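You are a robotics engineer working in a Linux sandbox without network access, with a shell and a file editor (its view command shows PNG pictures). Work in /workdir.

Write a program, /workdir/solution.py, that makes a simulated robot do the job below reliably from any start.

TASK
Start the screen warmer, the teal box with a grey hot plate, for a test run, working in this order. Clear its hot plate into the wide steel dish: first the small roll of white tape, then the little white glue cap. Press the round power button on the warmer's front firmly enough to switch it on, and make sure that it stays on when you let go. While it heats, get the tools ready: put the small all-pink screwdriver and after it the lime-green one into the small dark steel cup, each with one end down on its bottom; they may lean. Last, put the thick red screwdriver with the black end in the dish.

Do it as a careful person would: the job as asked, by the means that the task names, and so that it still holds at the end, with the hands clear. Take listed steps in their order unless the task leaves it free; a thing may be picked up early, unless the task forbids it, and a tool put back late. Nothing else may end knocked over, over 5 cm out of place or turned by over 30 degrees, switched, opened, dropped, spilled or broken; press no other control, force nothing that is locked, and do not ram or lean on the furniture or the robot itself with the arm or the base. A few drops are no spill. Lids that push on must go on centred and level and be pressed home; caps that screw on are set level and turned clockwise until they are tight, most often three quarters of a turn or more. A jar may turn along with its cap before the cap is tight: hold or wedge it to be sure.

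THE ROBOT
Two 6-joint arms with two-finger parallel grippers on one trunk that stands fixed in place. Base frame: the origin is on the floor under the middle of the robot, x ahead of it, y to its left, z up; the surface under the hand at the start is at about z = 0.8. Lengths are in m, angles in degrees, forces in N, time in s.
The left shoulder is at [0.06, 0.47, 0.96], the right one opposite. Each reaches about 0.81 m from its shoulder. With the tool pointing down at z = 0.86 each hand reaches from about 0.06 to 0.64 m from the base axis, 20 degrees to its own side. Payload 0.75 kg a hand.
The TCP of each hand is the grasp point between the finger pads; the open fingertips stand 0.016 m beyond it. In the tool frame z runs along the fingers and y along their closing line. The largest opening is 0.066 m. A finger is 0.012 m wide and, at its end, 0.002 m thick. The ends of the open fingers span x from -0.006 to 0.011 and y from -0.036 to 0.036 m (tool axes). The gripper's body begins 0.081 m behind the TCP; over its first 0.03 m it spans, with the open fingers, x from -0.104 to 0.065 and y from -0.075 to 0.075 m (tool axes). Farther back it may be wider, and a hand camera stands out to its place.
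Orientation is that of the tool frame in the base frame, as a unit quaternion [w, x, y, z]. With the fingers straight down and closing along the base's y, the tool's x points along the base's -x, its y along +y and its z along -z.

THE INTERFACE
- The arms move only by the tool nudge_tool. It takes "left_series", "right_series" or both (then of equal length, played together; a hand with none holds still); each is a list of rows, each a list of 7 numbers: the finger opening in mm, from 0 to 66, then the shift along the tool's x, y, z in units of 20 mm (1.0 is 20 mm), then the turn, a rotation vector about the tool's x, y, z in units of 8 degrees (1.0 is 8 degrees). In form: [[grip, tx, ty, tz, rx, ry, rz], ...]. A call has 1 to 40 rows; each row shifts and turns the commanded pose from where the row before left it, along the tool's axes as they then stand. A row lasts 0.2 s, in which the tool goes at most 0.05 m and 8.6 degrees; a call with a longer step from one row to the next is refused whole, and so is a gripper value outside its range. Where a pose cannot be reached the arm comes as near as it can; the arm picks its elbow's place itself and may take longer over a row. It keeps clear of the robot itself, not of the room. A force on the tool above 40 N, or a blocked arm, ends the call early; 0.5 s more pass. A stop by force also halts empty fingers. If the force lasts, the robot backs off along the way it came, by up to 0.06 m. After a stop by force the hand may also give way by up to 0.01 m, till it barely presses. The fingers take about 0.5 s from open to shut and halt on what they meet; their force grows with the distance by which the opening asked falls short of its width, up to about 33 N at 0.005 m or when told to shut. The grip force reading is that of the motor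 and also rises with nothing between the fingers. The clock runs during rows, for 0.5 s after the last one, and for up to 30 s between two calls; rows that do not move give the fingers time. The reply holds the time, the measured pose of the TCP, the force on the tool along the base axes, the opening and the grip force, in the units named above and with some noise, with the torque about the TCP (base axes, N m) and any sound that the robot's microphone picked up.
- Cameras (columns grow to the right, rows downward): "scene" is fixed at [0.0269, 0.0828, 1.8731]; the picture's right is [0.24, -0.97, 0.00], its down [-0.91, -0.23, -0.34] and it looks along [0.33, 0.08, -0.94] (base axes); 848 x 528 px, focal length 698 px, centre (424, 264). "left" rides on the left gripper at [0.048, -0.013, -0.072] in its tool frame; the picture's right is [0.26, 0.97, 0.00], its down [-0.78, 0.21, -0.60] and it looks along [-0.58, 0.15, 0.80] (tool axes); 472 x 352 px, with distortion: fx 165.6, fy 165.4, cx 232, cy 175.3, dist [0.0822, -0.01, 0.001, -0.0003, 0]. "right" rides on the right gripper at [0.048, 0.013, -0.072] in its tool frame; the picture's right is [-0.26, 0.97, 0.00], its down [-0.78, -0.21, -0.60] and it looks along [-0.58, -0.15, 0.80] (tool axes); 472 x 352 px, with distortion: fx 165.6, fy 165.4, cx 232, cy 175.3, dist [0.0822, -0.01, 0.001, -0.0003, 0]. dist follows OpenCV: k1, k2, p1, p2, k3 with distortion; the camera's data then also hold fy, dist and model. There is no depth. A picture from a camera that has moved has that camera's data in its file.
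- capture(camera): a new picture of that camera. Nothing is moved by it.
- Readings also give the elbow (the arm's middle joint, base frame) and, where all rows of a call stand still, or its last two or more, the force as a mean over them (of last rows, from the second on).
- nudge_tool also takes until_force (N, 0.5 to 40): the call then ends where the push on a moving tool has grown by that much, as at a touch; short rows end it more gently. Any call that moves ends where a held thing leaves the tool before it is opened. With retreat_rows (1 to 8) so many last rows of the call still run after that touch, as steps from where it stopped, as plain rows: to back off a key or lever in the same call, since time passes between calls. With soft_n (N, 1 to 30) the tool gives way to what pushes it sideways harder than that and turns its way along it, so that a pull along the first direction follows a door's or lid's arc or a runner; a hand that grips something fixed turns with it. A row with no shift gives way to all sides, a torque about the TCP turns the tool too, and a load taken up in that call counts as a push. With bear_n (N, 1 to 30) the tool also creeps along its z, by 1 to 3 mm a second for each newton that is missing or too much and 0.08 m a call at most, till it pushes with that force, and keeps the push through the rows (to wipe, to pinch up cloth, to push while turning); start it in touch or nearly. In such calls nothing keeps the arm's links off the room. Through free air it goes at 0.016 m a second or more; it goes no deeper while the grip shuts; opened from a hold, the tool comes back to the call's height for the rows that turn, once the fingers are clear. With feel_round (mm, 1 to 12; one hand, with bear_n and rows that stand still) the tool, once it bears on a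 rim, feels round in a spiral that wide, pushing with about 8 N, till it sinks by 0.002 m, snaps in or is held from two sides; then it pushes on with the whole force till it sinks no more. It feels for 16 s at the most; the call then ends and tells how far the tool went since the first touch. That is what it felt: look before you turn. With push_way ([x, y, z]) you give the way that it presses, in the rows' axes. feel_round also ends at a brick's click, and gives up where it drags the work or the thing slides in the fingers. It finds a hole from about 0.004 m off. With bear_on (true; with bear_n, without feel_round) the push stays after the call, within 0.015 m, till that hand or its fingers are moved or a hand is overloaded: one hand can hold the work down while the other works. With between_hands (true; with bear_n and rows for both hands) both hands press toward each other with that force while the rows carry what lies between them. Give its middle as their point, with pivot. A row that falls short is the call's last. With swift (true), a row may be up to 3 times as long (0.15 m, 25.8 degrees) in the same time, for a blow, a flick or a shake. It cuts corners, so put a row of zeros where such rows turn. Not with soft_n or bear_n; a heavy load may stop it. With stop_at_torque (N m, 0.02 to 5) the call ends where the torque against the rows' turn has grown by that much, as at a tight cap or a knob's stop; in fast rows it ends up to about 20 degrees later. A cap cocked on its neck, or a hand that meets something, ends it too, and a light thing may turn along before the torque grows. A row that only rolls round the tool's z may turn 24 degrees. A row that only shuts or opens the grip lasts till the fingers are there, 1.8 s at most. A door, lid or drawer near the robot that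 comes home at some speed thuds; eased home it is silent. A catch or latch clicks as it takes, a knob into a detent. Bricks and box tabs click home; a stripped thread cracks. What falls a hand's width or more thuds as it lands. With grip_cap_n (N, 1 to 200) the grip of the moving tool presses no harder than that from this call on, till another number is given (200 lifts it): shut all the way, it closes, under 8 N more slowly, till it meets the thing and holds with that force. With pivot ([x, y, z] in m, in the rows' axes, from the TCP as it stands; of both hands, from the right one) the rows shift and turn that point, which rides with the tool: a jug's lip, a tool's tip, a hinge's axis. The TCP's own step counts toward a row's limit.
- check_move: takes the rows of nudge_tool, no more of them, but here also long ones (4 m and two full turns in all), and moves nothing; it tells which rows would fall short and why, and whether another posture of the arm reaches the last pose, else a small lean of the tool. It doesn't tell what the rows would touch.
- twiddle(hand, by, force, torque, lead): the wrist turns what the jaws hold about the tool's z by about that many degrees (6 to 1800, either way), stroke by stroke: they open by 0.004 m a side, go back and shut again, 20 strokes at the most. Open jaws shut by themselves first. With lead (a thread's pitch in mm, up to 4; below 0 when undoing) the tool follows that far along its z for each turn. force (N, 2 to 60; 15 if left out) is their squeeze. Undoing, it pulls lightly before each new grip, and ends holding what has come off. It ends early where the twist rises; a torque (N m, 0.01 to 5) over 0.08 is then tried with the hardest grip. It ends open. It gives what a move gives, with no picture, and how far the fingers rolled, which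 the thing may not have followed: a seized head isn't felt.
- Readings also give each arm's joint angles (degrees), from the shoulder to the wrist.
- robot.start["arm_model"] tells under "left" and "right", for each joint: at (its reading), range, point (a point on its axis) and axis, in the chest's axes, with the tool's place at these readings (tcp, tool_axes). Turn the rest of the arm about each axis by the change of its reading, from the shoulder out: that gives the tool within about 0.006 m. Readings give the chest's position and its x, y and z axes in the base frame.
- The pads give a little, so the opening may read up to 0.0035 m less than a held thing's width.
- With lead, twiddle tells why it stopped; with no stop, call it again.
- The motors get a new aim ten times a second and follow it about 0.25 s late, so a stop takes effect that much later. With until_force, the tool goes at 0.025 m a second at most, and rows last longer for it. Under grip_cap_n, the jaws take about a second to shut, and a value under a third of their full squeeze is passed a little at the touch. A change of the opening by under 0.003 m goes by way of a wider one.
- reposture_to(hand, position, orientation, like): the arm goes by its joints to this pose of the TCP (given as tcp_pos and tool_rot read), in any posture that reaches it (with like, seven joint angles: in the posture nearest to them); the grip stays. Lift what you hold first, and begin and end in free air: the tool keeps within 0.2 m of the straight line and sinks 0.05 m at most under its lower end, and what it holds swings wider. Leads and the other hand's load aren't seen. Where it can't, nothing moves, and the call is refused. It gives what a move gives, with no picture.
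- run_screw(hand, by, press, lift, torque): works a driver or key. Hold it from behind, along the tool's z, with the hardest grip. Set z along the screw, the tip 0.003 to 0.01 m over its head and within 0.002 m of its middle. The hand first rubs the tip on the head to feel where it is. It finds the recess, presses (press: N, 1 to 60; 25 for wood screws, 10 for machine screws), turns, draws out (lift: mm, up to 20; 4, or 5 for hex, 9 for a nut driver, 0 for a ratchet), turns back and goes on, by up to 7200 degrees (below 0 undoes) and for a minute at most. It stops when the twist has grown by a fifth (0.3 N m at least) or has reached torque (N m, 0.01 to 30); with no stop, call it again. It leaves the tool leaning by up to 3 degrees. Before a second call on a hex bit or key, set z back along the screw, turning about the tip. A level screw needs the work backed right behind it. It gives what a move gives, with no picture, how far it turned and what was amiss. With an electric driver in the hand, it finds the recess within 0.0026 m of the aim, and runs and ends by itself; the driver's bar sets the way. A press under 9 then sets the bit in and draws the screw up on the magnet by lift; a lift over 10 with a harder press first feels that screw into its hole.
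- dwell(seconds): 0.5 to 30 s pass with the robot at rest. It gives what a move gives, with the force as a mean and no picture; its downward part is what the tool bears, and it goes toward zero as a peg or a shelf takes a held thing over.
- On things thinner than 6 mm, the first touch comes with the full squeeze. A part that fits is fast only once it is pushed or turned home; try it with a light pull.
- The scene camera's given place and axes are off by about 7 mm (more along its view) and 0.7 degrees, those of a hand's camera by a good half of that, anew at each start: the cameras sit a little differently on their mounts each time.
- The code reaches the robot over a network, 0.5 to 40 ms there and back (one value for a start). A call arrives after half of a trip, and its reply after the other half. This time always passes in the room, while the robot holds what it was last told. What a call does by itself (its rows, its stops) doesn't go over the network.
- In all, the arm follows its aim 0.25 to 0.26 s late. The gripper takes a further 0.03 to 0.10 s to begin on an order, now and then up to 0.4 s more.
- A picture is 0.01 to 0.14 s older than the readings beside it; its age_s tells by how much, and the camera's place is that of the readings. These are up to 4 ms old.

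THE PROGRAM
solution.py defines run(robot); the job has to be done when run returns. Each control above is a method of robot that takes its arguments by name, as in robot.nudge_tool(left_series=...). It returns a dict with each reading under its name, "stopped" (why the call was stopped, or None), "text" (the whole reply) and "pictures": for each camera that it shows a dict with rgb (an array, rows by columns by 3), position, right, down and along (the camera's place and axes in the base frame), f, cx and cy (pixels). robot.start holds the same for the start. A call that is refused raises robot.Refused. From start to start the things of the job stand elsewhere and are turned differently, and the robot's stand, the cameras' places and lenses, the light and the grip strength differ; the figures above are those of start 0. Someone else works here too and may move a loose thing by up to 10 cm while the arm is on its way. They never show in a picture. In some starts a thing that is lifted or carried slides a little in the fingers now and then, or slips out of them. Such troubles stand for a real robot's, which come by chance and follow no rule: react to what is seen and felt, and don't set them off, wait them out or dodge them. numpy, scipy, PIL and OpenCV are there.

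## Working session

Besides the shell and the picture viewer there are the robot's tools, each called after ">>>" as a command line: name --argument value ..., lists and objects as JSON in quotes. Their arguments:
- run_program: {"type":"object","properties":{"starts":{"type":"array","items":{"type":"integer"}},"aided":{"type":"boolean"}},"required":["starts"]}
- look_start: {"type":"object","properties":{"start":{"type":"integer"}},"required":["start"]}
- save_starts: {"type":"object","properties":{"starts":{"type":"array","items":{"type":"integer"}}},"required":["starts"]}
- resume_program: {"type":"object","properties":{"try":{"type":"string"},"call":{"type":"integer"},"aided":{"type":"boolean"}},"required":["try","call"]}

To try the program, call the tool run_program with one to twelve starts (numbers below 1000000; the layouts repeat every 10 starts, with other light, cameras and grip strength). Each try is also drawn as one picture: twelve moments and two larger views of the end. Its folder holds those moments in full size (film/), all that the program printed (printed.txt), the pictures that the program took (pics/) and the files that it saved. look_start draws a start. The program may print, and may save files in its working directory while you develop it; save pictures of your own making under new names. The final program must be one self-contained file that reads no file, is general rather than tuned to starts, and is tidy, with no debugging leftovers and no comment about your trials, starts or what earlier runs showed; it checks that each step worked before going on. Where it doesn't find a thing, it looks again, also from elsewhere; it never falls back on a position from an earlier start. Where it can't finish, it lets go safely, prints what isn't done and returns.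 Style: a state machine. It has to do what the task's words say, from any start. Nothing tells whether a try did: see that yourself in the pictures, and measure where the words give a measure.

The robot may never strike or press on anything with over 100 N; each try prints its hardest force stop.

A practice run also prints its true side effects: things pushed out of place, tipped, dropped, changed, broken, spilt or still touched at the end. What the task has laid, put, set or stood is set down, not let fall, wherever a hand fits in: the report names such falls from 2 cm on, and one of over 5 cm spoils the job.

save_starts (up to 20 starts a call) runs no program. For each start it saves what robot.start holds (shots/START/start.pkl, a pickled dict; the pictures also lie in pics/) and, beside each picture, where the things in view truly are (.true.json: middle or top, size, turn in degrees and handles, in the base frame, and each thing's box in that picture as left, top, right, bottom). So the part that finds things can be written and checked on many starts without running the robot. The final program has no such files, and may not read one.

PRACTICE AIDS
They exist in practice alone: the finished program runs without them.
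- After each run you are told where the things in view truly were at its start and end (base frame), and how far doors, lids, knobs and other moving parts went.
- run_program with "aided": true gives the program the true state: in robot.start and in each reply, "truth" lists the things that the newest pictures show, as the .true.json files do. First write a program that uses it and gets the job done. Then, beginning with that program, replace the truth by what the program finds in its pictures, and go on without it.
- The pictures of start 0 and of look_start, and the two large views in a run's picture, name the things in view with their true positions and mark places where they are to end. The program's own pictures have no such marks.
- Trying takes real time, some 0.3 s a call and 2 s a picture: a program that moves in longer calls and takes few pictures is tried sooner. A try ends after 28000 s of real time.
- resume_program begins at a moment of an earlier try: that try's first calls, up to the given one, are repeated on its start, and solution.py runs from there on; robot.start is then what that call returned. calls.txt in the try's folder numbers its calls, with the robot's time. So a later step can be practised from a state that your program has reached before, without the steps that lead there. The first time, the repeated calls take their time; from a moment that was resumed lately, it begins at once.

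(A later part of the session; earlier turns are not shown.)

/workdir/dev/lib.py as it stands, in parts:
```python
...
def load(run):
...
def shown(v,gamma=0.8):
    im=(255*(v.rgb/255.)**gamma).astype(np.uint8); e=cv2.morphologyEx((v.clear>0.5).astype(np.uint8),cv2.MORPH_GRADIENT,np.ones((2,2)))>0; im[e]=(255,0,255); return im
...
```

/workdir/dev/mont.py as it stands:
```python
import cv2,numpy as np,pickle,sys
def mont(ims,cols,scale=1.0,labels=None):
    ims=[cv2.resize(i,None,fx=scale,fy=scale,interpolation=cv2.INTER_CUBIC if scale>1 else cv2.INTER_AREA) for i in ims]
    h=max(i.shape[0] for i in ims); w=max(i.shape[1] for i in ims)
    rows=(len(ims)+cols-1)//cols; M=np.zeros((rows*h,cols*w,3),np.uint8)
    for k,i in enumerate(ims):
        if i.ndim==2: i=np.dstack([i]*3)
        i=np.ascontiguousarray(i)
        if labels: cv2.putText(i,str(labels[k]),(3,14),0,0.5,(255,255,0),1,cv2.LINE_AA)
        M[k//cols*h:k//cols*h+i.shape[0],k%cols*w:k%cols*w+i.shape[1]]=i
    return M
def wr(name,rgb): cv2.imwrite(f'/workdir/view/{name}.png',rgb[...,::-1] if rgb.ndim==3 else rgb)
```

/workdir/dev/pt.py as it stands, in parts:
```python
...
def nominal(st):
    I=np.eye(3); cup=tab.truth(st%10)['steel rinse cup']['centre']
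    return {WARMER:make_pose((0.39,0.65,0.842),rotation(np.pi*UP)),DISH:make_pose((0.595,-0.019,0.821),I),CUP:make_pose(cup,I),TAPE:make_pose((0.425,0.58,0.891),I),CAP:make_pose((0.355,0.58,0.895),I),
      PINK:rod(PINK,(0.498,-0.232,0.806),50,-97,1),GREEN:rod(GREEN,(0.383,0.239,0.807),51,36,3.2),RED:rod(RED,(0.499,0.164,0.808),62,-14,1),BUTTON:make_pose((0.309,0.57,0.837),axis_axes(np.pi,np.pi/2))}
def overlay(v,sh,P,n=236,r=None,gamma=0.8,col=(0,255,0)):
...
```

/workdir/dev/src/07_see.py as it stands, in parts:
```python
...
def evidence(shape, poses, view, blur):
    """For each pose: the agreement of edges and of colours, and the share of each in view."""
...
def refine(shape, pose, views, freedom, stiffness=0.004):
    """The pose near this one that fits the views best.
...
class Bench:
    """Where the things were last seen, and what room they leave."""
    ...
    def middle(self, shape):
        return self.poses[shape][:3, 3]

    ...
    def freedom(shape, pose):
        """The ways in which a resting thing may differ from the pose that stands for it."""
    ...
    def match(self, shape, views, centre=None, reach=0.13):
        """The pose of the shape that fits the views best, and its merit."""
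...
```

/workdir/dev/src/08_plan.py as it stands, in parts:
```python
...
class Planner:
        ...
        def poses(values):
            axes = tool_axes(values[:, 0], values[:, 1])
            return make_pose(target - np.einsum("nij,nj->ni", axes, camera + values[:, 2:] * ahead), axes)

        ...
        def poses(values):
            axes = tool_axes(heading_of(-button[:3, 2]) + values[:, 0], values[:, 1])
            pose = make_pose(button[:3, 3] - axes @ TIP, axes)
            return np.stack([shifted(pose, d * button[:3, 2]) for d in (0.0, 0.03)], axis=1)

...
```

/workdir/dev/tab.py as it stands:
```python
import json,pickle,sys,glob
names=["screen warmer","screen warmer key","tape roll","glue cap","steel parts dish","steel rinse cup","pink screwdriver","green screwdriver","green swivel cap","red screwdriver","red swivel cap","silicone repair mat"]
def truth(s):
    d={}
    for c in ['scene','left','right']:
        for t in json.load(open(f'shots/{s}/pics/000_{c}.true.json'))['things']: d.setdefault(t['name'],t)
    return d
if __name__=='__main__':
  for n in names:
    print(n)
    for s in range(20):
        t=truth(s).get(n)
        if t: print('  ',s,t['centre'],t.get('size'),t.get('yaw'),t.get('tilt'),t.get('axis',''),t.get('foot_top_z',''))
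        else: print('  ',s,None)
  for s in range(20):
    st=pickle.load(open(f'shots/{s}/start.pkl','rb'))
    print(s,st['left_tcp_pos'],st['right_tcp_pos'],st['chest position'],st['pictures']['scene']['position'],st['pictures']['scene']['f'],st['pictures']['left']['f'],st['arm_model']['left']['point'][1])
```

```bash
cd /workdir && cat dev/src/08_plan.py && cat dev/lib.py dev/pt.py dev/tplan.py
```

```text
# ---------------------------------------------------------------------------- planning

PAD_X = 3 * MM
CLUTTER = 15 * MM
HIGH_LEVEL = 0.22
HOVER = 55 * MM
GRASP_GAP = 14 * MM
RELEASE_GAP = 8 * MM
TIP = np.array([4 * MM, 0, FINGERTIP])


@dataclass
class Load:
    """A thing in the fingers, and its pose in the tool frame."""

    shape: Solid
    pose: np.ndarray


def shortfall(room, wanted):
    """Zero with as much room as is wanted, one with none, and more beyond that."""
    return np.maximum(1 - room / wanted, 0) ** 2


def backed(pose, distance):
    """The tool's pose after drawing back along the fingers."""
    return shifted(pose, -distance * pose[..., :3, 2])


@functools.lru_cache(maxsize=32)
def hand_skin(opening):
    """Points on the fingertips, on the rest of the fingers, and on the hand's body."""
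    heights, widths, thickness = (np.array(c)[::-1] for c in zip(*FINGER_SECTIONS))
    z = FINGERTIP - np.array([0, 4, 8, 13, 18, 23, 28, 34, 41, 48, 55, 62, 72, 84]) * MM
    low, high, thick = (np.interp(z, heights, v) for v in (*widths.T, thickness))
    fingers = np.concatenate([
        np.column_stack([low + share * (high - low), sign * (opening / 2 + out * thick), z])
        for share, out in ((0, 0), (1, 0), (0, 1), (0.5, 1), (1, 1))
        for sign in (-1, 1)
    ])
    body = np.concatenate([
        box_corners([np.linspace(a, b, int((b - a) / gap) + 2) for a, b in box])
        for box, gap in zip(HAND_BOXES, (0.03, 0.015, 0.04, 0.1))
    ])
    tips = fingers[:, 2] > FINGERTIP - 10 * MM
    return fingers[tips], fingers[~tips], body


def grip_width(shape, height):
    """The widest that the thing is between pads that are set at this height on its axis."""
    return 2 * np.max(shape.radius_at(np.add.outer(height, span(4 * MM, 2 * MM))), axis=-1)


class Planner:
    """Finds poses and paths for one arm among the things on the bench."""

    def __init__(self, arm, bench):
        self.arm = arm
        self.chain = arm.chain
        self.bench = bench

    def others(self, *shapes):
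        return [shape for shape in self.bench.poses if shape not in shapes]

    def strain(self, poses):
        """The cost of poses near the arm's limits, or with a hand that doesn't point down."""
        joints = self.chain.inverse(poses) - self.arm.offsets
        tilt = np.pi - lean_of(poses)
        cost = 2 * shortfall(self.chain.margin(joints) - 2 * DEG, 7 * DEG)
        cost += shortfall(85 * DEG - tilt, 30 * DEG)
        return np.max(cost + 0.03 * (tilt**2 + 0.3 * joints[..., 3] ** 2), axis=-1)

    def room(self, poses, opening, without=None):
        """How much room the hand has at each pose; only the fingertips may near the ground."""
        bench, shapes = self.bench, self.others(without)
        tips, fingers, body = (carry(poses, skin) for skin in hand_skin(round(opening, 3)))
        return np.min([
            bench.distance(tips, self.others(without, WARMER)),
            np.min(tips[..., 2] - bench.ground(tips), axis=-1) * 3 + 8 * MM,
            bench.distance(fingers, shapes),
            bench.distance(body, shapes) - 4 * MM,
            body[..., 2].min(axis=-1) - bench.table - CLUTTER,
        ], axis=0)

    def crowding(self, poses, opening, without=None, wanted=9 * MM):
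        return 2 * shortfall(self.room(poses, opening, without).min(axis=-1), wanted)

    def free_room(self, poses):
        """How far the hand and its load are from the things and from the table's clutter."""
        arm = self.arm
        skin = list(hand_skin(round(max(arm.opening, arm.grip), 3)))
        if arm.load:
            skin.append(carry(arm.load.pose, arm.load.shape.skin))
        points = carry(poses, np.concatenate(skin))
        above = points[..., 2].min(axis=-1) - self.bench.table - CLUTTER
        return np.minimum(above, self.bench.distance(points, self.others()))

    @staticmethod
    def choose(rough, fine, bounds, start=None):
        """The values within the bounds at which both costs together are least, and that sum.

        The rough cost is cheap, and sifts many random trials before the fine one is taken.
        """
        low, high = np.transpose(bounds)

        def score(shares):
            values = low + np.clip(shares, 0, 1) * (high - low)
            outside = np.sum(np.abs(shares - np.clip(shares, 0, 1)), axis=1)
            return -(rough(values) + fine(values) + outside)

        shares = np.random.default_rng(0).random((500 * len(low) ** 2, len(low)))
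        shares = shares[np.argsort(rough(low + shares * (high - low)))[: 100 * len(low)]]
        starts = list(shares[np.argsort(-score(shares))[: len(low)]])
        if start is not None:
            starts.append((start - low) / np.maximum(high - low, 1e-9))
        for spread, rounds, kept in ((0.07, 1, 3), (0.03, 2, 1)):
            climbs = [maximise(score, s, spread, rounds * len(low), count=48) for s in starts]
            climbs.sort(key=lambda climb: -climb[1])
            starts = [shares for shares, _ in climbs[:kept]]
        shares, best = climbs[0]
        return low + np.clip(shares, 0, 1) * (high - low), -best

    def route(self, goal, high):
        """Sets of joint angles that lead up, across and down to the goal.

        A high route clears whatever may stand on the bench, a low one the known things.
        """
        ends = np.array([self.arm.pose, goal])
        first, last = self.arm.joints, self.chain.inverse(goal)
        lowest = ends[:, 2, 3].min()
        if high:
            lowest = self.bench.table + HIGH_LEVEL + FINGERTIP
        routes = []
        for height in lowest + np.array([0, 0.03, 0.06, 0.1, 0.15]):
            raised = shifted(ends, np.maximum(height - ends[:, 2:3, 3], 0) * UP)
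            limits = self.chain.limits + np.outer((1, 0.5, 3, 1, 3, 1), (6 * DEG, -6 * DEG))
            waypoints = np.array([*np.clip(self.chain.inverse(raised), *limits.T), last])
            poses = self.chain.forward(joint_path([first, *waypoints], 16))
            room = self.free_room(poses)
            # Close to either end, the route need not have more room than that end has.
            apart = np.linalg.norm(poses[:, None, :3, 3] - ends[:, :3, 3], axis=2)
            wanted = np.min(np.minimum(room[[0, -1]] - 3 * MM + 0.25 * apart, 0.035), axis=1)
            routes.append((min(np.min(room - wanted), 0), waypoints))
            if routes[-1][0] == 0:
                break
        spare, waypoints = max(routes, key=lambda route: route[0])
        if spare < -0.02:
            raise Setback(f"no clear way for the {self.arm.side} arm")
        return waypoints

    def viewpoint(self, target, distance, sight):
        """A pose from which the hand camera sees the target, about along this sight line."""
        camera = np.array([0.048, -0.013 * self.arm.outward, -0.072])
        ahead = unit([-0.2, 0.12 * self.arm.outward, 1])

        def poses(values):
            axes = tool_axes(values[:, 0], values[:, 1])
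            return make_pose(target - np.einsum("nij,nj->ni", axes, camera + values[:, 2:] * ahead), axes)

        def rough(values):
            pose = poses(values)
            askew = np.sum((pose[:, :3, :3] @ ahead - sight) ** 2, axis=1)
            return self.strain(pose[:, None]) + 2 * askew + (values[:, 2] / distance - 1) ** 2

        def fine(values):
            return 3 * shortfall(self.free_room(poses(values)), 0.025)

        bounds = [(-np.pi, np.pi), (-40 * DEG, 60 * DEG), (distance, distance + 0.15)]
        values, cost = self.choose(rough, fine, bounds)
        return poses(values[None])[0], cost

    def press(self, button):
        """A pose that has the shut fingertips on the button."""
        def poses(values):
            axes = tool_axes(heading_of(-button[:3, 2]) + values[:, 0], values[:, 1])
            pose = make_pose(button[:3, 3] - axes @ TIP, axes)
            return np.stack([shifted(pose, d * button[:3, 2]) for d in (0.0, 0.03)], axis=1)

        values, cost = self.choose(
            lambda values: self.strain(poses(values)) + values[:, 0] ** 2,
            lambda values: self.crowding(poses(values), 0.0, wanted=12 * MM),
            np.array([(-30, 30), (35, 65)]) * DEG,
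        )
        return poses(values[None])[0, 0], cost


class Transfer:
    """How an arm takes a thing and sets it into a vessel.

    A grasp is given by the pads' height on the thing's axis, the fingers' angle to that
    axis and their roll about it; with a flip the hand is turned half round. A placement
    is given by the place of the thing's lower end in the vessel, the heading and lean of
    its axis, and the hand's roll about it.
    """

    def __init__(self, planner, thing, vessel, flip):
        self.planner = planner
        self.bench = planner.bench
        self.thing = thing
        self.vessel = vessel
        self.flip = rotation(flip * np.pi * UP)
        self.grasp = self.placement = None
        self.upright = not thing.slender and lean_of(self.bench.poses[thing]) < 45 * DEG

    def grasp_bounds(self):
        heights = self.thing.balance + np.array([-0.18, 0.18]) * self.thing.length
        angles, rolls = ((0, 60), (-180, 180)) if self.upright else ((35, 145), (-40, 40))
        return np.array([heights, np.multiply(angles, DEG), np.multiply(rolls, DEG)])

    def placement_bounds(self):
        leans, rolls = ((0, 0), (0, 0)) if self.upright else ((90, 90), (-60, 60))
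        if self.thing.slender:
            leans = (10, 50) if self.vessel is CUP else (92, 115)
        floor = (-self.vessel.floor_radius, self.vessel.floor_radius)
        return np.vstack([floor, floor, np.array([(-180, 180), leans, rolls]) * DEG])

    def opening(self, gap):
        return float(grip_width(self.thing, self.thing.balance)) + gap

    def grasp_poses(self, grasps):
        """Tool poses that reach as far round the thing as the ground under it allows."""
        thing, pose = self.thing, self.bench.poses[self.thing]
        height, angle, roll = grasps.T
        axes = pose[:3, :3] @ tool_axes(roll, angle) @ self.flip
        tool = make_pose(carry(pose, height[:, None] * UP) - axes @ (PAD_X, 0, FINGERTIP), axes)
        tips = carry(tool, hand_skin(round(self.opening(GRASP_GAP), 3))[0])
        spare = tips[..., 2].min(axis=1) - carry(pose, thing.skin)[:, 2].min() - 1 * MM
        depth = np.minimum(spare / np.maximum(-axes[:, 2, 2], 0.3), min(thing.radius, 9 * MM))
        return backed(tool, -depth[:, None]), depth

    def held(self, tools, grasps):
        """The thing's poses in the tool frame, rolled so that their y axes lie along the tool's."""
        pose = self.bench.poses[self.thing] @ make_pose(np.zeros(3), rotation(grasps[:, 2:] * UP))
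        return np.linalg.inv(tools) @ pose

    def placed(self, placements):
        """The thing's poses from where it is set down up to where it enters the vessel."""
        vessel, (heading, lean, roll) = self.vessel, placements[:, 2:].T
        offset = np.column_stack([placements[:, :2], np.full(len(placements), vessel.floor)])
        pose = resting(self.thing, self.bench.middle(vessel) + offset, heading, lean)
        pose = pose @ make_pose(np.zeros(3), rotation(roll[:, None] * UP))
        entry = (vessel.length / 2 - vessel.floor + 25 * MM) * UP
        if vessel is CUP:
            entry = entry - offset * (1, 1, 0)
        return np.stack([shifted(pose, s * entry) for s in (0, 0.25, 0.6, 1)], axis=1)

    def place_stops(self, placements, held):
        """The tool's poses on the way into the vessel, and back out along the fingers."""
        tools = self.placed(placements) @ np.linalg.inv(held)[..., None, :, :]
        return np.concatenate([tools, backed(tools[:, :1], 0.025), backed(tools[:, :1], 0.05)], 1)

    def wall_room(self, points):
        return self.vessel.room_inside(self.bench.local(self.vessel, points)).min(axis=-1)

    def rough_placing(self, placements, held):
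        thing, vessel = self.thing, self.vessel
        pose = self.placed(placements)[:, 0]
        spine = carry(pose, np.linspace(-0.5, 0.5, 12)[:, None] * thing.length * UP)
        cost = shortfall(self.wall_room(spine), 6 * MM) + 0.3 * placements[:, 4] ** 2
        cost += self.planner.strain(self.place_stops(placements, held)[:, [0, 3]])
        dish = self.bench.middle(DISH)
        if not thing.slender:
            # Small things keep to one half of the dish and leave the other to a long one.
            sideways = np.cross(UP, unit(dish - self.planner.chain.shoulder))
            return cost + 0.4 * shortfall(placements[:, :2] @ sideways[:2], 18 * MM)
        if vessel is CUP:
            # A lean to the front suits both arms, but must not bar the way to the dish.
            cost += 0.15 * (1 - np.cos(placements[:, 2]))
            cost += shortfall(np.linalg.norm((spine[:, -1] - dish)[:, :2], axis=1) - 0.12, 0.1)
        # The lower the thing's weight is let go of, the less it has left to fall.
        rise = (pose[:, 2, 3] + thing.balance * pose[:, 2, 2]) - self.bench.middle(vessel)[2]
        return cost + 20 * (rise - vessel.floor - (0.05 if vessel is CUP else 0.02))

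    def fine_placing(self, placements, held):
        bench, thing, vessel = self.bench, self.thing, self.vessel
        others = self.planner.others(thing, vessel)
        skin = carry(self.placed(placements), thing.skin)
        cost = 2 * shortfall(self.wall_room(skin[:, :3]).min(axis=1), 6 * MM)
        # Nothing else may be in its way, nor under it, where it could come to rest on it.
        floor = bench.middle(vessel)[2] + vessel.floor
        sunk = [skin[:, :1] - s * (skin[:, :1, :, 2:] - floor) * UP for s in (0.2, 0.4, 0.6, 0.8)]
        apart = bench.distance(np.concatenate([skin, *sunk], axis=1), others).min(axis=1)
        stops = self.place_stops(placements, held)
        cost += self.planner.crowding(stops, self.opening(RELEASE_GAP), thing)
        return cost + 1.5 * shortfall(apart, 6 * MM)

    def plan(self):
        """Chooses the grasp and the placement together; gives their cost."""
        thing, planner = self.thing, self.planner

        def rough(values):
            tools, depth = self.grasp_poses(values[:, :3])
            cost = planner.strain(np.stack([tools, backed(tools, HOVER)], axis=1))
            cost += 2 * shortfall(depth, min(thing.radius, 7 * MM)) + 3 * tools[:, 2, 1] ** 2
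            cost += 3 * ((values[:, 0] - thing.balance) / thing.length) ** 2
            return cost + self.rough_placing(values[:, 3:], self.held(tools, values[:, :3]))

        def fine(values):
            tools = self.grasp_poses(values[:, :3])[0]
            stops = np.stack([backed(tools, s * HOVER) for s in (0, 0.4, 1)], axis=1)
            cost = planner.crowding(stops, self.opening(GRASP_GAP), thing)
            return cost + self.fine_placing(values[:, 3:], self.held(tools, values[:, :3]))

        bounds = np.vstack([self.grasp_bounds(), self.placement_bounds()])
        values, cost = planner.choose(rough, fine, bounds)
        self.grasp, self.placement = values[:3], values[3:]
        return cost

    def replan(self, held):
        """Chooses the placement anew for the thing as it sits in the hand; gives its cost."""
        self.placement, cost = self.planner.choose(
            lambda values: self.rough_placing(values, held),
            lambda values: self.fine_placing(values, held),
            self.placement_bounds(), start=self.placement,
        )
        return cost


import glob,pickle,sys,json
sys.path.insert(0,'/workdir/dev')
from mont import mont,wr
for f in sorted(glob.glob('/workdir/dev/src/*.py')): exec(compile(open(f).read(),f,'exec'))
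np.set_printoptions(suppress=True,precision=4,linewidth=200)
def dbg(*a): pass
def load(run):
    d=pickle.load(open(glob.glob(f'/workdir/runs/{run}*/log.pkl')[0],'rb')); vs=[]
    for x in d['views']:
        v=View.__new__(View); v.__dict__.update(x['view']); h,w=v.rgb.shape[:2]
        v.clear=np.unpackbits(v.clear)[:h*w].reshape(h,w).astype(np.float32); v.readings=x['readings']; v.call=x['call']; v.cal=x['cal']; vs.append(v)
    class Rb: start=d['start']
    rig=Rig(Rb); rig.calibration.values=vs[-1].cal.copy() if vs else 0
    for v in vs: v.pose=rig.calibration.camera_pose(v)
    return d,vs,rig
def shown(v,gamma=0.8):
    im=(255*(v.rgb/255.)**gamma).astype(np.uint8); e=cv2.morphologyEx((v.clear>0.5).astype(np.uint8),cv2.MORPH_GRADIENT,np.ones((2,2)))>0; im[e]=(255,0,255); return im
def dots(im,v,P,col=(0,255,0),s=1):
    for u in v.project(np.reshape(P,(-1,3))):
        if u[0]>-500: cv2.circle(im,(int(round((u[0]+.5)*s-.5)),int(round((u[1]+.5)*s-.5))),1,col,-1)
    return im
def plane(v,o,a,b,w,h,res,tick=10,gamma=0.7):
    u,t=np.meshgrid(np.arange(-w/2,w/2,res),np.arange(-h/2,h/2,res)); P=np.array(o)+u[...,None]*np.array(a)+t[...,None]*np.array(b)
    uv=v.project(P).astype(np.float32); im=cv2.remap(v.rgb,uv[...,0],uv[...,1],cv2.INTER_CUBIC)
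    im=(255*(im/255.)**gamma).astype(np.uint8)
    if tick:
      for i in range(-20,21):
        for j in range(-20,21):
            cv2.circle(im,(int(round((w/2+i*tick/1000)/res)),int(round((h/2+j*tick/1000)/res))),2 if i==0 or j==0 else 1,(0,255,255) if i and j else (255,255,0),-1)
    return im
def handpose(rig,v,side):
    rig.readings=v.readings; return rig.arms[side].pose
import tab
def rod(sh,c,s,h,slope=0):
    A=axis_axes((h+180)*DEG,(90-slope)*DEG); return make_pose(np.array(c)+A[:,2]*(sh.length/2-s*MM),A)
def nominal(st):
    I=np.eye(3); cup=tab.truth(st%10)['steel rinse cup']['centre']
    return {WARMER:make_pose((0.39,0.65,0.842),rotation(np.pi*UP)),DISH:make_pose((0.595,-0.019,0.821),I),CUP:make_pose(cup,I),TAPE:make_pose((0.425,0.58,0.891),I),CAP:make_pose((0.355,0.58,0.895),I),
      PINK:rod(PINK,(0.498,-0.232,0.806),50,-97,1),GREEN:rod(GREEN,(0.383,0.239,0.807),51,36,3.2),RED:rod(RED,(0.499,0.164,0.808),62,-14,1),BUTTON:make_pose((0.309,0.57,0.837),axis_axes(np.pi,np.pi/2))}
def overlay(v,sh,P,n=236,r=None,gamma=0.8,col=(0,255,0)):
    p=P[:3,3]; u=v.project(p); r=r or max(sh.radius,sh.length/2)*1.4+0.008; k=r/v.pixel_size(p)
    M=np.array([[2*k/n,0,u[0]-k],[0,2*k/n,u[1]-k]])
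    im=cv2.warpAffine(shown(v,gamma),M,(n,n),flags=cv2.INTER_CUBIC|cv2.WARP_INVERSE_MAP)
    cam=(v.position-p)@P[:3,:3]
    if sh.round:
        S=rotation(heading_of(cam)*UP); P=make_pose(p,P[:3,:3]@S); cam=cam@S
    m=sh.marks['edge']; f=np.maximum(*(np.sum(m[:,j]*(cam-m[:,0]),1) for j in(2,3)))>0
    for q in (v.project(carry(P,m[f,0]))-M[:,2])/M[0,0]:
        if 0<=q[0]<n-1 and 0<=q[1]<n-1: im[int(q[1]):int(q[1])+2,int(q[0]):int(q[0])+2]=col
    return im
exec(open('/workdir/dev/lib.py').read())
exec(open('/workdir/dev/pt.py').read())
import time
d,vs,rig=load('005')
def report(T):
    P=T.planner; tools,depth=T.grasp_poses(T.grasp[None]); held=T.held(tools,T.grasp[None]); st=T.place_stops(T.placement[None],held)[0]
    def o(p): return f'tilt {180-lean_of(p)/DEG:.0f} zhead {heading_of(p[:3,2])/DEG:.0f} xhead {heading_of(-p[:3,0])/DEG:.0f} yslope {np.arcsin(p[2,1])/DEG:.0f} m {P.chain.margin(P.chain.inverse(p))/DEG:.0f}'
    print('   grasp s',round((T.grasp[0]+T.thing.length/2)*1e3),'ang',round(T.grasp[1]/DEG),'depth',(depth*1e3).round(1),o(tools[0]),'room',(P.room(tools,T.opening(GRASP_GAP),T.thing)*1e3).round(),end='')
    print('   place',(T.placement*[1e3,1e3,57.3,57.3,57.3]).round(),o(st[0]),'room',(P.room(st,T.opening(RELEASE_GAP),T.thing)*1e3).round(),'m',round((P.chain.margin(P.chain.inverse(st))/DEG).min()),end='')
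    pl=T.placed(T.placement[None])[0,0]; sk=carry(pl,T.thing.skin)
    print('   wall',round(T.bench.distance(sk,[T.vessel])*1e3),'others',round(T.bench.distance(sk,P.others(T.thing,T.vessel))*1e3))
    return pl
if __name__=='__main__':
  for s in map(int,sys.argv[1:]):
    B=Bench(); B.poses=nominal(s); del B.poses[BUTTON]; print('start',s,B.middle(CUP))
    if s!=int(sys.argv[1]): B.poses.update(keep)
    for th,ve,side in [(TAPE,DISH,'left'),(CAP,DISH,'left'),(PINK,CUP,'right'),(GREEN,CUP,'left'),(RED,DISH,'left')][0 if s==int(sys.argv[1]) else 2:]:
        t=time.process_time(); Ts=[Transfer(Planner(rig.arms[side],B),th,ve,f) for f in (0,1)]; c=[T.plan() for T in Ts]; T=Ts[np.argmin(c)]; print(th.name,np.round(c,2),f'{time.process_time()-t:.1f}s',end='')
        B.poses[th]=report(T)
    keep={k:B.poses[k] for k in (TAPE,CAP)}
```

View /workdir/start0/pics/000_scene.png

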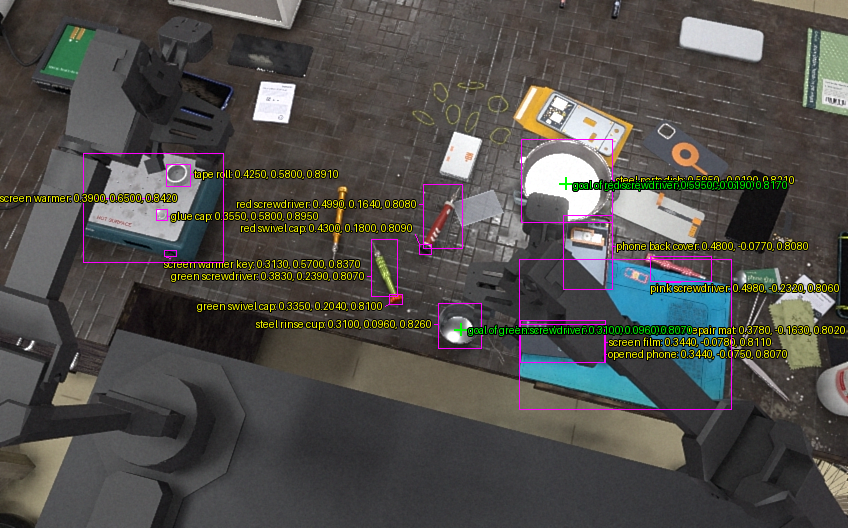

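```bash
cd /workdir && ls runs runs/005* && cat dev/e3.py && cat runs/005*/dbg.txt | head -60 && cat dev/tab.py dev/mont.py && ls view
```

```text
runs:
002_start0
003_start1
003_start2
003_start3
004_start4
005_start5

runs/005_start5:
calls.txt
dbg.txt
film
film.png
log.pkl
pics
printed.txt
solution.py
SURVEY=[(25,0.30,0.28,0,0),(15,0.38,0.24,-50,10),(-10,0.30,0.32,45,-10),(-25,0.42,0.23,-90,0),(-30,0.40,0.23,-150,0),(-40,0.36,0.25,60,15),(-45,0.52,0.22,0,25),(-55,0.42,0.23,-45,-15)]
def run(robot):
    rig=Rig(robot); L,R=rig.arms['left'],rig.arms['right']
    def park(a): a.swing(a.station(65*DEG,0.24,0.28))
    park(R); park(L)
    views=[rig.look('scene')]
    for a in (R,L):
        for s,r,h,t,ti in SURVEY:
            a.swing(a.station(s*DEG,r,h,t*DEG,ti*DEG)); views.append(rig.look(a.side))
        park(a)
    n=rig.calibration.fit(views,(np.array([0.2,-0.8]),np.array([1.1,1.0])))
    dbg('table',rig.calibration.table)
    def P(p,h=0,t=0,pt=(0.004,0,0.016)):
        A=tool_axes(h*DEG,t*DEG); return make_pose(np.array(p)-A@pt,A)
    def tip(a): return carry(a.pose,np.array([[0.004,0,0.016]]))[0]
    def rep(a,tag,T): dbg(tag,'err',(difference(a.pose,T)*[1000,1000,1000,57,57,57]).round(1),'lag',(difference(a.read_pose(),a.aim)[:3]*1000).round(1),'F',a.reading('force'))
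    def settle(a,T,n=3):
        for i in range(n):
            a.slide(difference(T,a.pose),0.03); rep(a,' settle',T)
    L.swing(L.station(-10*DEG,0.33,0.25)); L.set_grip(0.025)
    for xy,h,t in [((0.36,0.41),0,0),((0.52,0.27),-20,25)]:
        T=P([*xy,0.86],h,t); L.swing(T); rep(L,'hover',T)
        T=P([*xy,0.825],h,t); L.glide(T); rep(L,'down',T)
        T=P([*xy,0.812],h,t); L.slide(difference(T,L.pose),0.03); rep(L,'down2',T)
        T=P([*xy,0.800],h,t)
        d=difference(T,L.pose); d[2]-=0.008
        L.slide(d,0.012,until_force=4); rep(L,'touch',T)
        L.follow([],rest=2); rep(L,'rest',T)
        for i in range(4): L.slide(np.array([0,0,-0.0015,0,0,0])); rep(L,'more',T)
        T=P([*xy,0.87],h,t); L.glide(T); rep(L,'up',T); settle(L,T,2)
        rig.readings=robot.dwell(seconds=5); rep(L,'dwell',T)
    L.swing(P([0.3,0.45,0.98])); L.swing(P([0.25,0.57,0.95])); L.set_grip(0.066)
    T=P([0.27,0.575,0.86],-10,30); L.swing(T); rig.look('left')
    T=P([0.285,0.57,0.837],-10,42); L.swing(T); rep(L,'front',T); dbg(L.read_joints()/DEG); rig.look('left'); L.set_grip(0,grip_cap_n=10)
    for x in (0.295,0.303):
        T=P([x,0.57,0.837],-10,42); L.slide(difference(T,L.pose),0.03); rep(L,'near',T)
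    for i in range(14):
        d=difference(T,L.pose)*0.5; d[0]=0.002; d[3:]=0
        L.slide(d); dbg('push',tip(L),L.reading('force'),(difference(L.read_pose(),L.aim)[:3]*1000).round(1))
        if i%3==0: rig.look('left')
    T=P([0.275,0.57,0.845],-10,42); L.glide(T); L.set_grip(0.066); rig.look('left')
    T=P([0.26,0.575,0.87],-10,20); L.swing(T); rig.look('left')
    rig.readings=robot.dwell(seconds=10); rig.look('left'); dbg(rig.readings['text'])
[37 83s] table 0.803168581271467
[40 97s] hover err [ 3.4 -1.   5.1 -0.5 -0.4 -0.2] lag [ 3.4 -0.9  5.1] F [ 2.6 -0.4  6.5]
[41 99s] down err [ 1.7 -1.3  4.6 -0.5 -0.4 -0. ] lag [ 1.8 -1.3  4.7] F [ 3.  -1.1  6.9]
[42 101s] down2 err [ 1.2 -1.5 -0.5 -0.4 -0.2  0.1] lag [ 3.  -2.5  4.1] F [ 2.6 -0.8  6.7]
[43 103s] STOPPED nudge_tool stopped in row 9 (left hand): the force on the tool changed by as much as was asked; the commanded pose now lies on the row's line, as far along as the tool got
[43 103s] touch err [ 0.  -0.8  0.3  0.1  0.1  0.3] lag [0. 0. 0.] F [-2.2  1.4 -5.3]
[44 104s] rest err [-0.7 -0.7  0.3  0.2  0.3  0.3] lag [-0.8  0.   0. ] F [ 6.1 -1.8 -1. ]
[45 105s] more err [-0.7 -0.7  0.3  0.2  0.2  0.1] lag [-0.8  0.   1.5] F [ 7.1 -0.7  3.7]
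[46 106s] more err [-0.7 -0.7  0.2  0.2  0.2  0.1] lag [-0.8  0.   2.9] F [-1.5  0.5  9.1]
[47 107s] more err [-0.6 -0.9  0.2  0.2  0.2  0.1] lag [-0.7 -0.1  4.4] F [ 1.4  1.  12.6]
[48 108s] more err [-0.5 -0.8  0.1  0.2  0.1  0.1] lag [-0.6 -0.1  5.8] F [ 0.   0.7 16. ]
[49 111s] up err [-3.9  0.6 -8.2  0.6  1.8 -0.1] lag [-3.9  0.6 -8.2] F [-1.1  0.4 -9.4]
[50 112s]  settle err [-0.8 -0.9  0.7 -0.1  0.3 -0.1] lag [-4.8 -0.2 -7.5] F [ 4.7 -2.9 -5.9]
[51 113s]  settle err [-0.   0.9  0.9 -0.1  0.2 -0.1] lag [-4.8  0.7 -6.5] F [-0.5  0.  -6. ]
[52 118s] dwell err [ 1.   1.   2.1 -0.2 -0.2 -0.1] lag [-3.8  0.8 -5.3] F [ 4.7 -0.5 -3.7]
[53 121s] hover err [-3.9  3.3 -3.1  0.5  1.  -0.1] lag [-3.9  3.3 -3.1] F [-14.    6.7   2.7]
[54 123s] down err [-0.3  0.1  3.4  0.2  0.4 -0.5] lag [-0.3  0.   3.4] F [ 3.2 -1.   6. ]
[55 125s] down2 err [-0.7  0.4 -1.1  0.3  0.1 -0. ] lag [-0.9  0.6  2.3] F [2.3 1.  5.3]
[56 127s] STOPPED nudge_tool stopped in row 7 (left hand): the force on the tool changed by as much as was asked; the commanded pose now lies on the row's line, as far along as the tool got
[56 127s] touch err [ 0.5 -0.5  2.6 -0.  -0.4 -0. ] lag [0. 0. 0.] F [-3.3  2.  -0.3]
[57 128s] rest err [ 0.4 -0.5  2.6  0.  -0.3 -0.1] lag [-0.1  0.   0. ] F [-3.   1.3 -1. ]
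[58 129s] more err [ 0.4 -0.6  2.6  0.  -0.3 -0.1] lag [-0.1 -0.1  1.5] F [-3.5  1.4  0.5]
[59 130s] more err [ 0.5 -0.7  2.6  0.  -0.3 -0.1] lag [ 0.  -0.2  3. ] F [-6.5  0.9  2.1]
[60 131s] more err [ 0.6 -0.7  2.6 -0.  -0.4 -0. ] lag [ 0.1 -0.2  4.5] F [-6.   1.9  5.1]
[61 132s] more err [ 1.4 -1.4  2.8 -0.1 -0.5 -0. ] lag [ 0.9 -0.8  6.2] F [-2.9 -0.6  5.7]
[62 134s] up err [ -2.8   1.8 -14.6   0.8   1.2   0.4] lag [ -2.8   1.8 -14.6] F [ 0.8 -0.1 -8.8]
[63 136s]  settle err [-0.2 -1.5  0.8 -0.2  0.5 -0.4] lag [ -3.    0.2 -13.7] F [ 0.6 -1.9 -8.8]
[64 137s]  settle err [ 0.7  0.   2.   0.2  0.2 -0.2] lag [ -2.3   0.3 -11.8] F [ 8.7 -3.8 -4.7]
[65 143s] dwell err [ 1.3  0.1  3.5  0.   0.  -0.3] lag [ -1.7   0.4 -10.3] F [ 6.8 -3.4 -4.2]
[71 155s] front err [ 3.5 -1.3  3.6 -0.2 -1.1 -0.3] lag [ 3.4 -1.2  3.6] F [2.1 0.6 5.8]
[71 155s] [ -55.6   -9.2  161.1   82.7   39.  -139.5]
[74 161s] near err [-2.5 -3.2 -0.7 -0.5 -0.1  0. ] lag [ 0.1 -6.8  1.2] F [-6.2 -1.2 -0.5]
[75 162s] near err [-0.2  1.4 -0.6 -0.1  0.1 -0. ] lag [-0.2 -5.4  0.6] F [-9.1 -6.   4.6]
[76 163s] push [0.3045 0.5715 0.8369] [-8.6 -5.1  2.3] [-0.5 -4.6  0.8]
[78 164s] push [0.3068 0.571  0.837 ] [-9.5 -6.1  2.8] [-0.2 -4.4  0.8]
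[79 165s] SOUND ['heard: click']
[79 165s] push [0.3088 0.5704 0.8366] [-10.5  -5.6   3.9] [-0.2 -4.5  0.4]
[80 166s] push [0.309  0.5704 0.8356] [-14.9  -5.5   3. ] [-1.9 -4.3 -0.7]
[82 167s] push [0.3092 0.57   0.835 ] [-19.   -6.3   2.8] [-3.6 -4.6 -1.9]
[83 168s] push [0.3103 0.5691 0.8353] [-19.8  -5.4   0.1] [-4.5 -5.5 -2.6]
[84 169s] push [0.3123 0.5697 0.8358] [-21.2  -6.5   2.4] [-4.5 -5.4 -2.8]
[86 170s] push [0.3135 0.5693 0.8364] [-18.7  -6.3   1.1] [-5.3 -5.9 -2.8]
[87 171s] push [0.3151 0.5697 0.8368] [-21.2  -6.6   2. ] [-5.6 -5.8 -2.6]
[88 172s] push [0.3179 0.5696 0.8362] [-21.5  -6.8   3.6] [-4.8 -6.1 -3.2]
[90 173s] push [0.3199 0.5707 0.8371] [-16.6  -7.    3.7] [-4.9 -5.2 -2.7]
[91 174s] push [0.3225 0.5698 0.8362] [-18.1  -6.5   3.4] [-4.3 -5.7 -3.4]
[92 175s] push [0.3245 0.5698 0.837 ] [-17.6  -5.7   0.9] [-4.3 -5.7 -3. ]
[94 176s] push [0.3265 0.5699 0.8376] [-21.9  -6.6   6.4] [-4.3 -5.8 -2.3]
[101 192s] clock: 192.5
left_tcp_pos: [0.2604, 0.5721, 0.8849]
left_tool_rot: [0.183, 0.092, 0.979, -0.024]
left_force: [3.1, 3.5, -6.1]
left_mean force: [1.55, 2.96, -7.95]
left_wrist_torque: [0.06, -0.06, 0.05]
left_opening: 0.0661
left_grip_force: 0.0
left_joint angles: [-42.3, -22.0, 0.0, 151.1, 26.6, 41.6, -71.8]
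left_elbow: [0.0182, 0.4318, 1.2609]
right_tcp_pos: [0.1598, -0.6875, 1.0769]
right_tool_rot: [0.001, 0.537, 0.843, 0.008]
import json,pickle,sys,glob
names=["screen warmer","screen warmer key","tape roll","glue cap","steel parts dish","steel rinse cup","pink screwdriver","green screwdriver","green swivel cap","red screwdriver","red swivel cap","silicone repair mat"]
def truth(s):
    d={}
    for c in ['scene','left','right']:
        for t in json.load(open(f'shots/{s}/pics/000_{c}.true.json'))['things']: d.setdefault(t['name'],t)
    return d
if __name__=='__main__':
  for n in names:
    print(n)
    for s in range(20):
        t=truth(s).get(n)
        if t: print('  ',s,t['centre'],t.get('size'),t.get('yaw'),t.get('tilt'),t.get('axis',''),t.get('foot_top_z',''))
        else: print('  ',s,None)
  for s in range(20):
    st=pickle.load(open(f'shots/{s}/start.pkl','rb'))
    print(s,st['left_tcp_pos'],st['right_tcp_pos'],st['chest position'],st['pictures']['scene']['position'],st['pictures']['scene']['f'],st['pictures']['left']['f'],st['arm_model']['left']['point'][1])
import cv2,numpy as np,pickle,sys
def mont(ims,cols,scale=1.0,labels=None):
    ims=[cv2.resize(i,None,fx=scale,fy=scale,interpolation=cv2.INTER_CUBIC if scale>1 else cv2.INTER_AREA) for i in ims]
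    h=max(i.shape[0] for i in ims); w=max(i.shape[1] for i in ims)
    rows=(len(ims)+cols-1)//cols; M=np.zeros((rows*h,cols*w,3),np.uint8)
    for k,i in enumerate(ims):
        if i.ndim==2: i=np.dstack([i]*3)
        i=np.ascontiguousarray(i)
        if labels: cv2.putText(i,str(labels[k]),(3,14),0,0.5,(255,255,0),1,cv2.LINE_AA)
        M[k//cols*h:k//cols*h+i.shape[0],k%cols*w:k%cols*w+i.shape[1]]=i
    return M
def wr(name,rgb): cv2.imwrite(f'/workdir/view/{name}.png',rgb[...,::-1] if rgb.ndim==3 else rgb)
a.png
b.png
h.png
m0.png
m1.png
m2.png
```

```bash
cd /workdir && cat > dev/t1.py <<'EOF'
exec(open('/workdir/dev/lib.py').read())
exec(open('/workdir/dev/pt.py').read())
import time
_STASH=[]
d,vs,rig=load('005')
N=nominal(5)
for name,views in (('scene',vs[:1]),('all',vs[:17])):
    B=Bench(); B.first_view=vs[0]
    for sh in (WARMER,DISH,CUP,PINK,GREEN,RED,TAPE,CAP):
        t=time.process_time()
        c=B.middle(WARMER) if sh in (TAPE,CAP) else None
        p,q=B.match(sh,views,c)
        if q>sh.least_merit: B.poses[sh]=p
        print(name,sh.name,round(q,2),((p[:3,3]-N[sh][:3,3])*1e3).round(1),round(np.degrees(np.arccos(np.clip(p[:3,2]@N[sh][:3,2],-1,1))),1),f'{time.process_time()-t:.1f}s',flush=True)
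EOF
python3 dev/t1.py
```

```text
scene screen warmer 0.63 [0.8 1.  1. ] 0.0 2.8s
scene steel dish 0.36 [0.3 2.4 2.5] 0.0 1.7s
scene steel cup 0.45 [-1.2  1.2  1.9] 0.0 1.3s
scene pink screwdriver 0.55 [-1.9 -2.6  1.1] 4.6 1.0s
scene lime-green screwdriver 0.49 [-2.9 -0.9  2.8] 5.5 0.7s
scene red screwdriver 0.42 [-1.8  0.5 -0. ] 3.0 0.9s
scene tape roll 0.66 [ 29.3 117.2  11. ] 91.8 0.7s
scene glue cap 0.56 [94.9 47.9 -5. ] 88.3 0.3s
all screen warmer 0.77 [0.3 0.1 0.6] 0.0 72.3s
all steel dish 0.42 [-2.5  1.8  0.1] 0.0 15.5s
all steel cup 0.4 [-1.6  0.5 -2.8] 0.0 12.8s
all pink screwdriver 0.63 [-2.6 -5.   2.8] 1.7 14.8s
all lime-green screwdriver 0.64 [-3.6 -1.4  0.8] 1.4 12.2s
all red screwdriver 0.49 [-2.9  0.9  1.2] 0.7 8.9s
all tape roll 0.64 [-100.1   93.3    8.7] 95.8 4.4s
all glue cap 0.62 [0.2 0.8 0.1] 0.0 2.2s
```

```bash
cd /workdir && cat > dev/t1.py <<'EOF'
exec(open('/workdir/dev/lib.py').read())
exec(open('/workdir/dev/pt.py').read())
import time
_STASH=[]
d,vs,rig=load('005')
N=nominal(5)
B=Bench(); B.first_view=vs[0]; B.poses={k:N[k] for k in (WARMER,DISH,CUP)}
ims=[];lab=[]
for sh in (TAPE,CAP):
    p,q=refine(sh,N[sh],vs[:17],B.freedom(sh,N[sh])); print(sh.name,q,(p-N[sh])[:3,3])
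    for v in vs[:17]:
        e=evidence(sh,p[None],v,0)[...,0]
        if e[1,0]>0.3: print(v.index,e.round(2).tolist()); ims.append(overlay(v,sh,p,n=200)); lab.append(v.index)
wr('a',mont(ims,6,labels=lab))
wr('b',mont([shown(v) for v in vs[9:13]],2))
EOF
python3 dev/t1.py
```

```text
tape roll 0.6388764722682657 [ 0.0008 -0.0006 -0.002 ]
0 [[0.4, 0.95], [1.0, 1.0]]
4 [[0.1, 0.59], [1.0, 1.0]]
9 [[0.28, 0.67], [0.56, 0.7]]
10 [[0.45, 1.0], [1.0, 1.0]]
11 [[0.5, 0.98], [1.0, 1.0]]
glue cap 0.6165660258044908 [0.0002 0.0008 0.    ]
0 [[0.39, 1.0], [1.0, 1.0]]
4 [[0.02, 1.0], [1.0, 1.0]]
9 [[0.36, 1.0], [1.0, 1.0]]
11 [[0.41, 1.0], [1.0, 1.0]]
```

View /workdir/view/a.png

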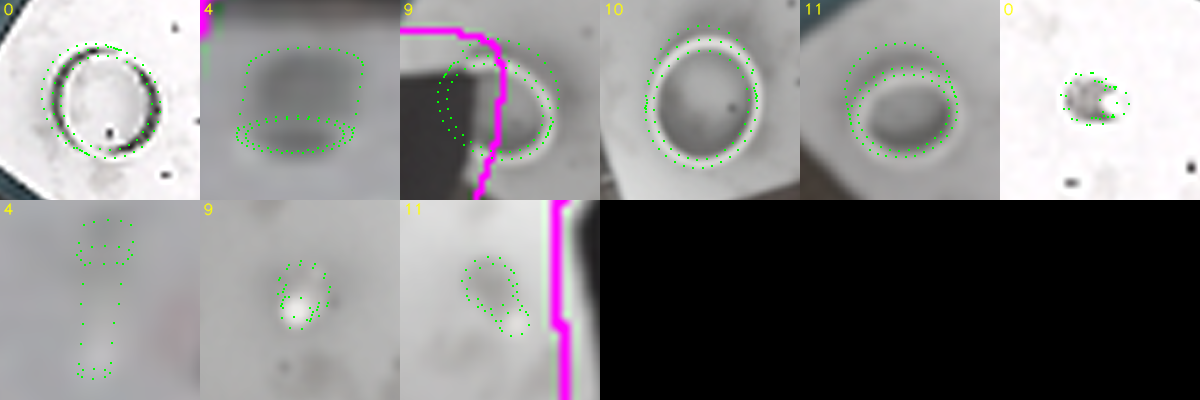

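View /workdir/view/b.png

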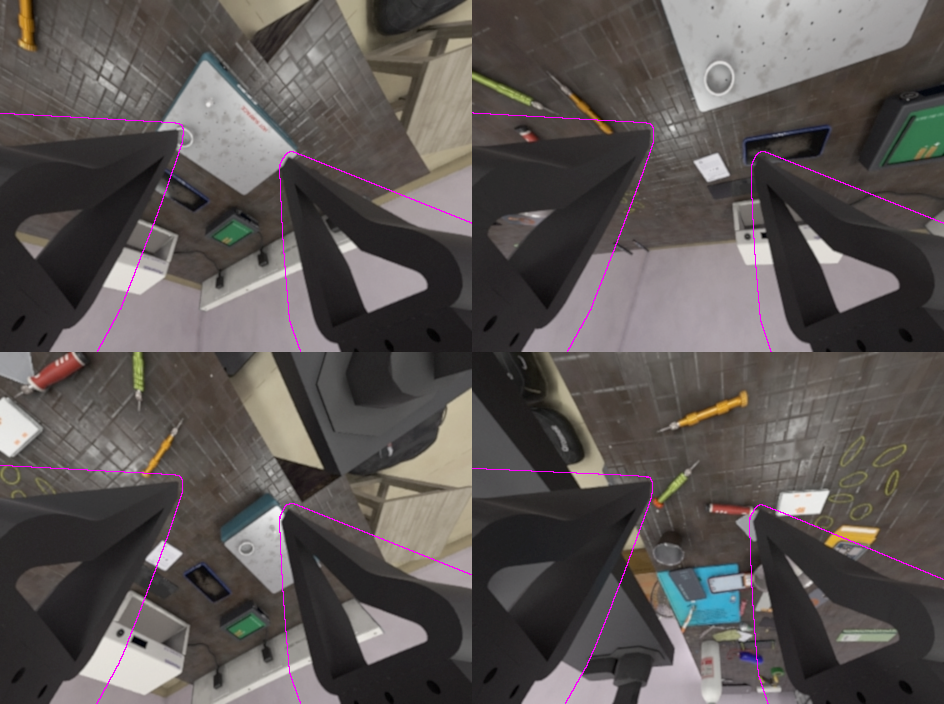

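```bash
cd /workdir && cat > dev/t2.py <<'EOF'
exec(open('/workdir/dev/lib.py').read())
exec(open('/workdir/dev/pt.py').read())
ims=[];lab=[]
for run in ('004','005'):
    d,vs,rig=load(run); N=nominal(5)
    for v in vs:
        for sh in (TAPE,CAP):
            e=evidence(sh,N[sh][None],v,0)[...,0]
            if e[1,0]>0.9 and v.index!=4:
                g=cv2.cvtColor(v.rgb,cv2.COLOR_RGB2GRAY); s=cv2.GaussianBlur(g.astype(np.float32),None,0.7); m=cv2.medianBlur(g,25).astype(np.float32)
                r=(s-m)/(m+10); w=copy.copy(v); w.rgb=np.dstack([np.clip(128+r*128/0.3,0,255).astype(np.uint8)]*3)
                ims.append(overlay(w,sh,N[sh],n=150,r=0.04,gamma=1)); lab.append(f'{run} {v.index}')
wr('a',mont(ims,8,labels=lab))
EOF
python3 dev/t2.py
```

```text
(no output)
```

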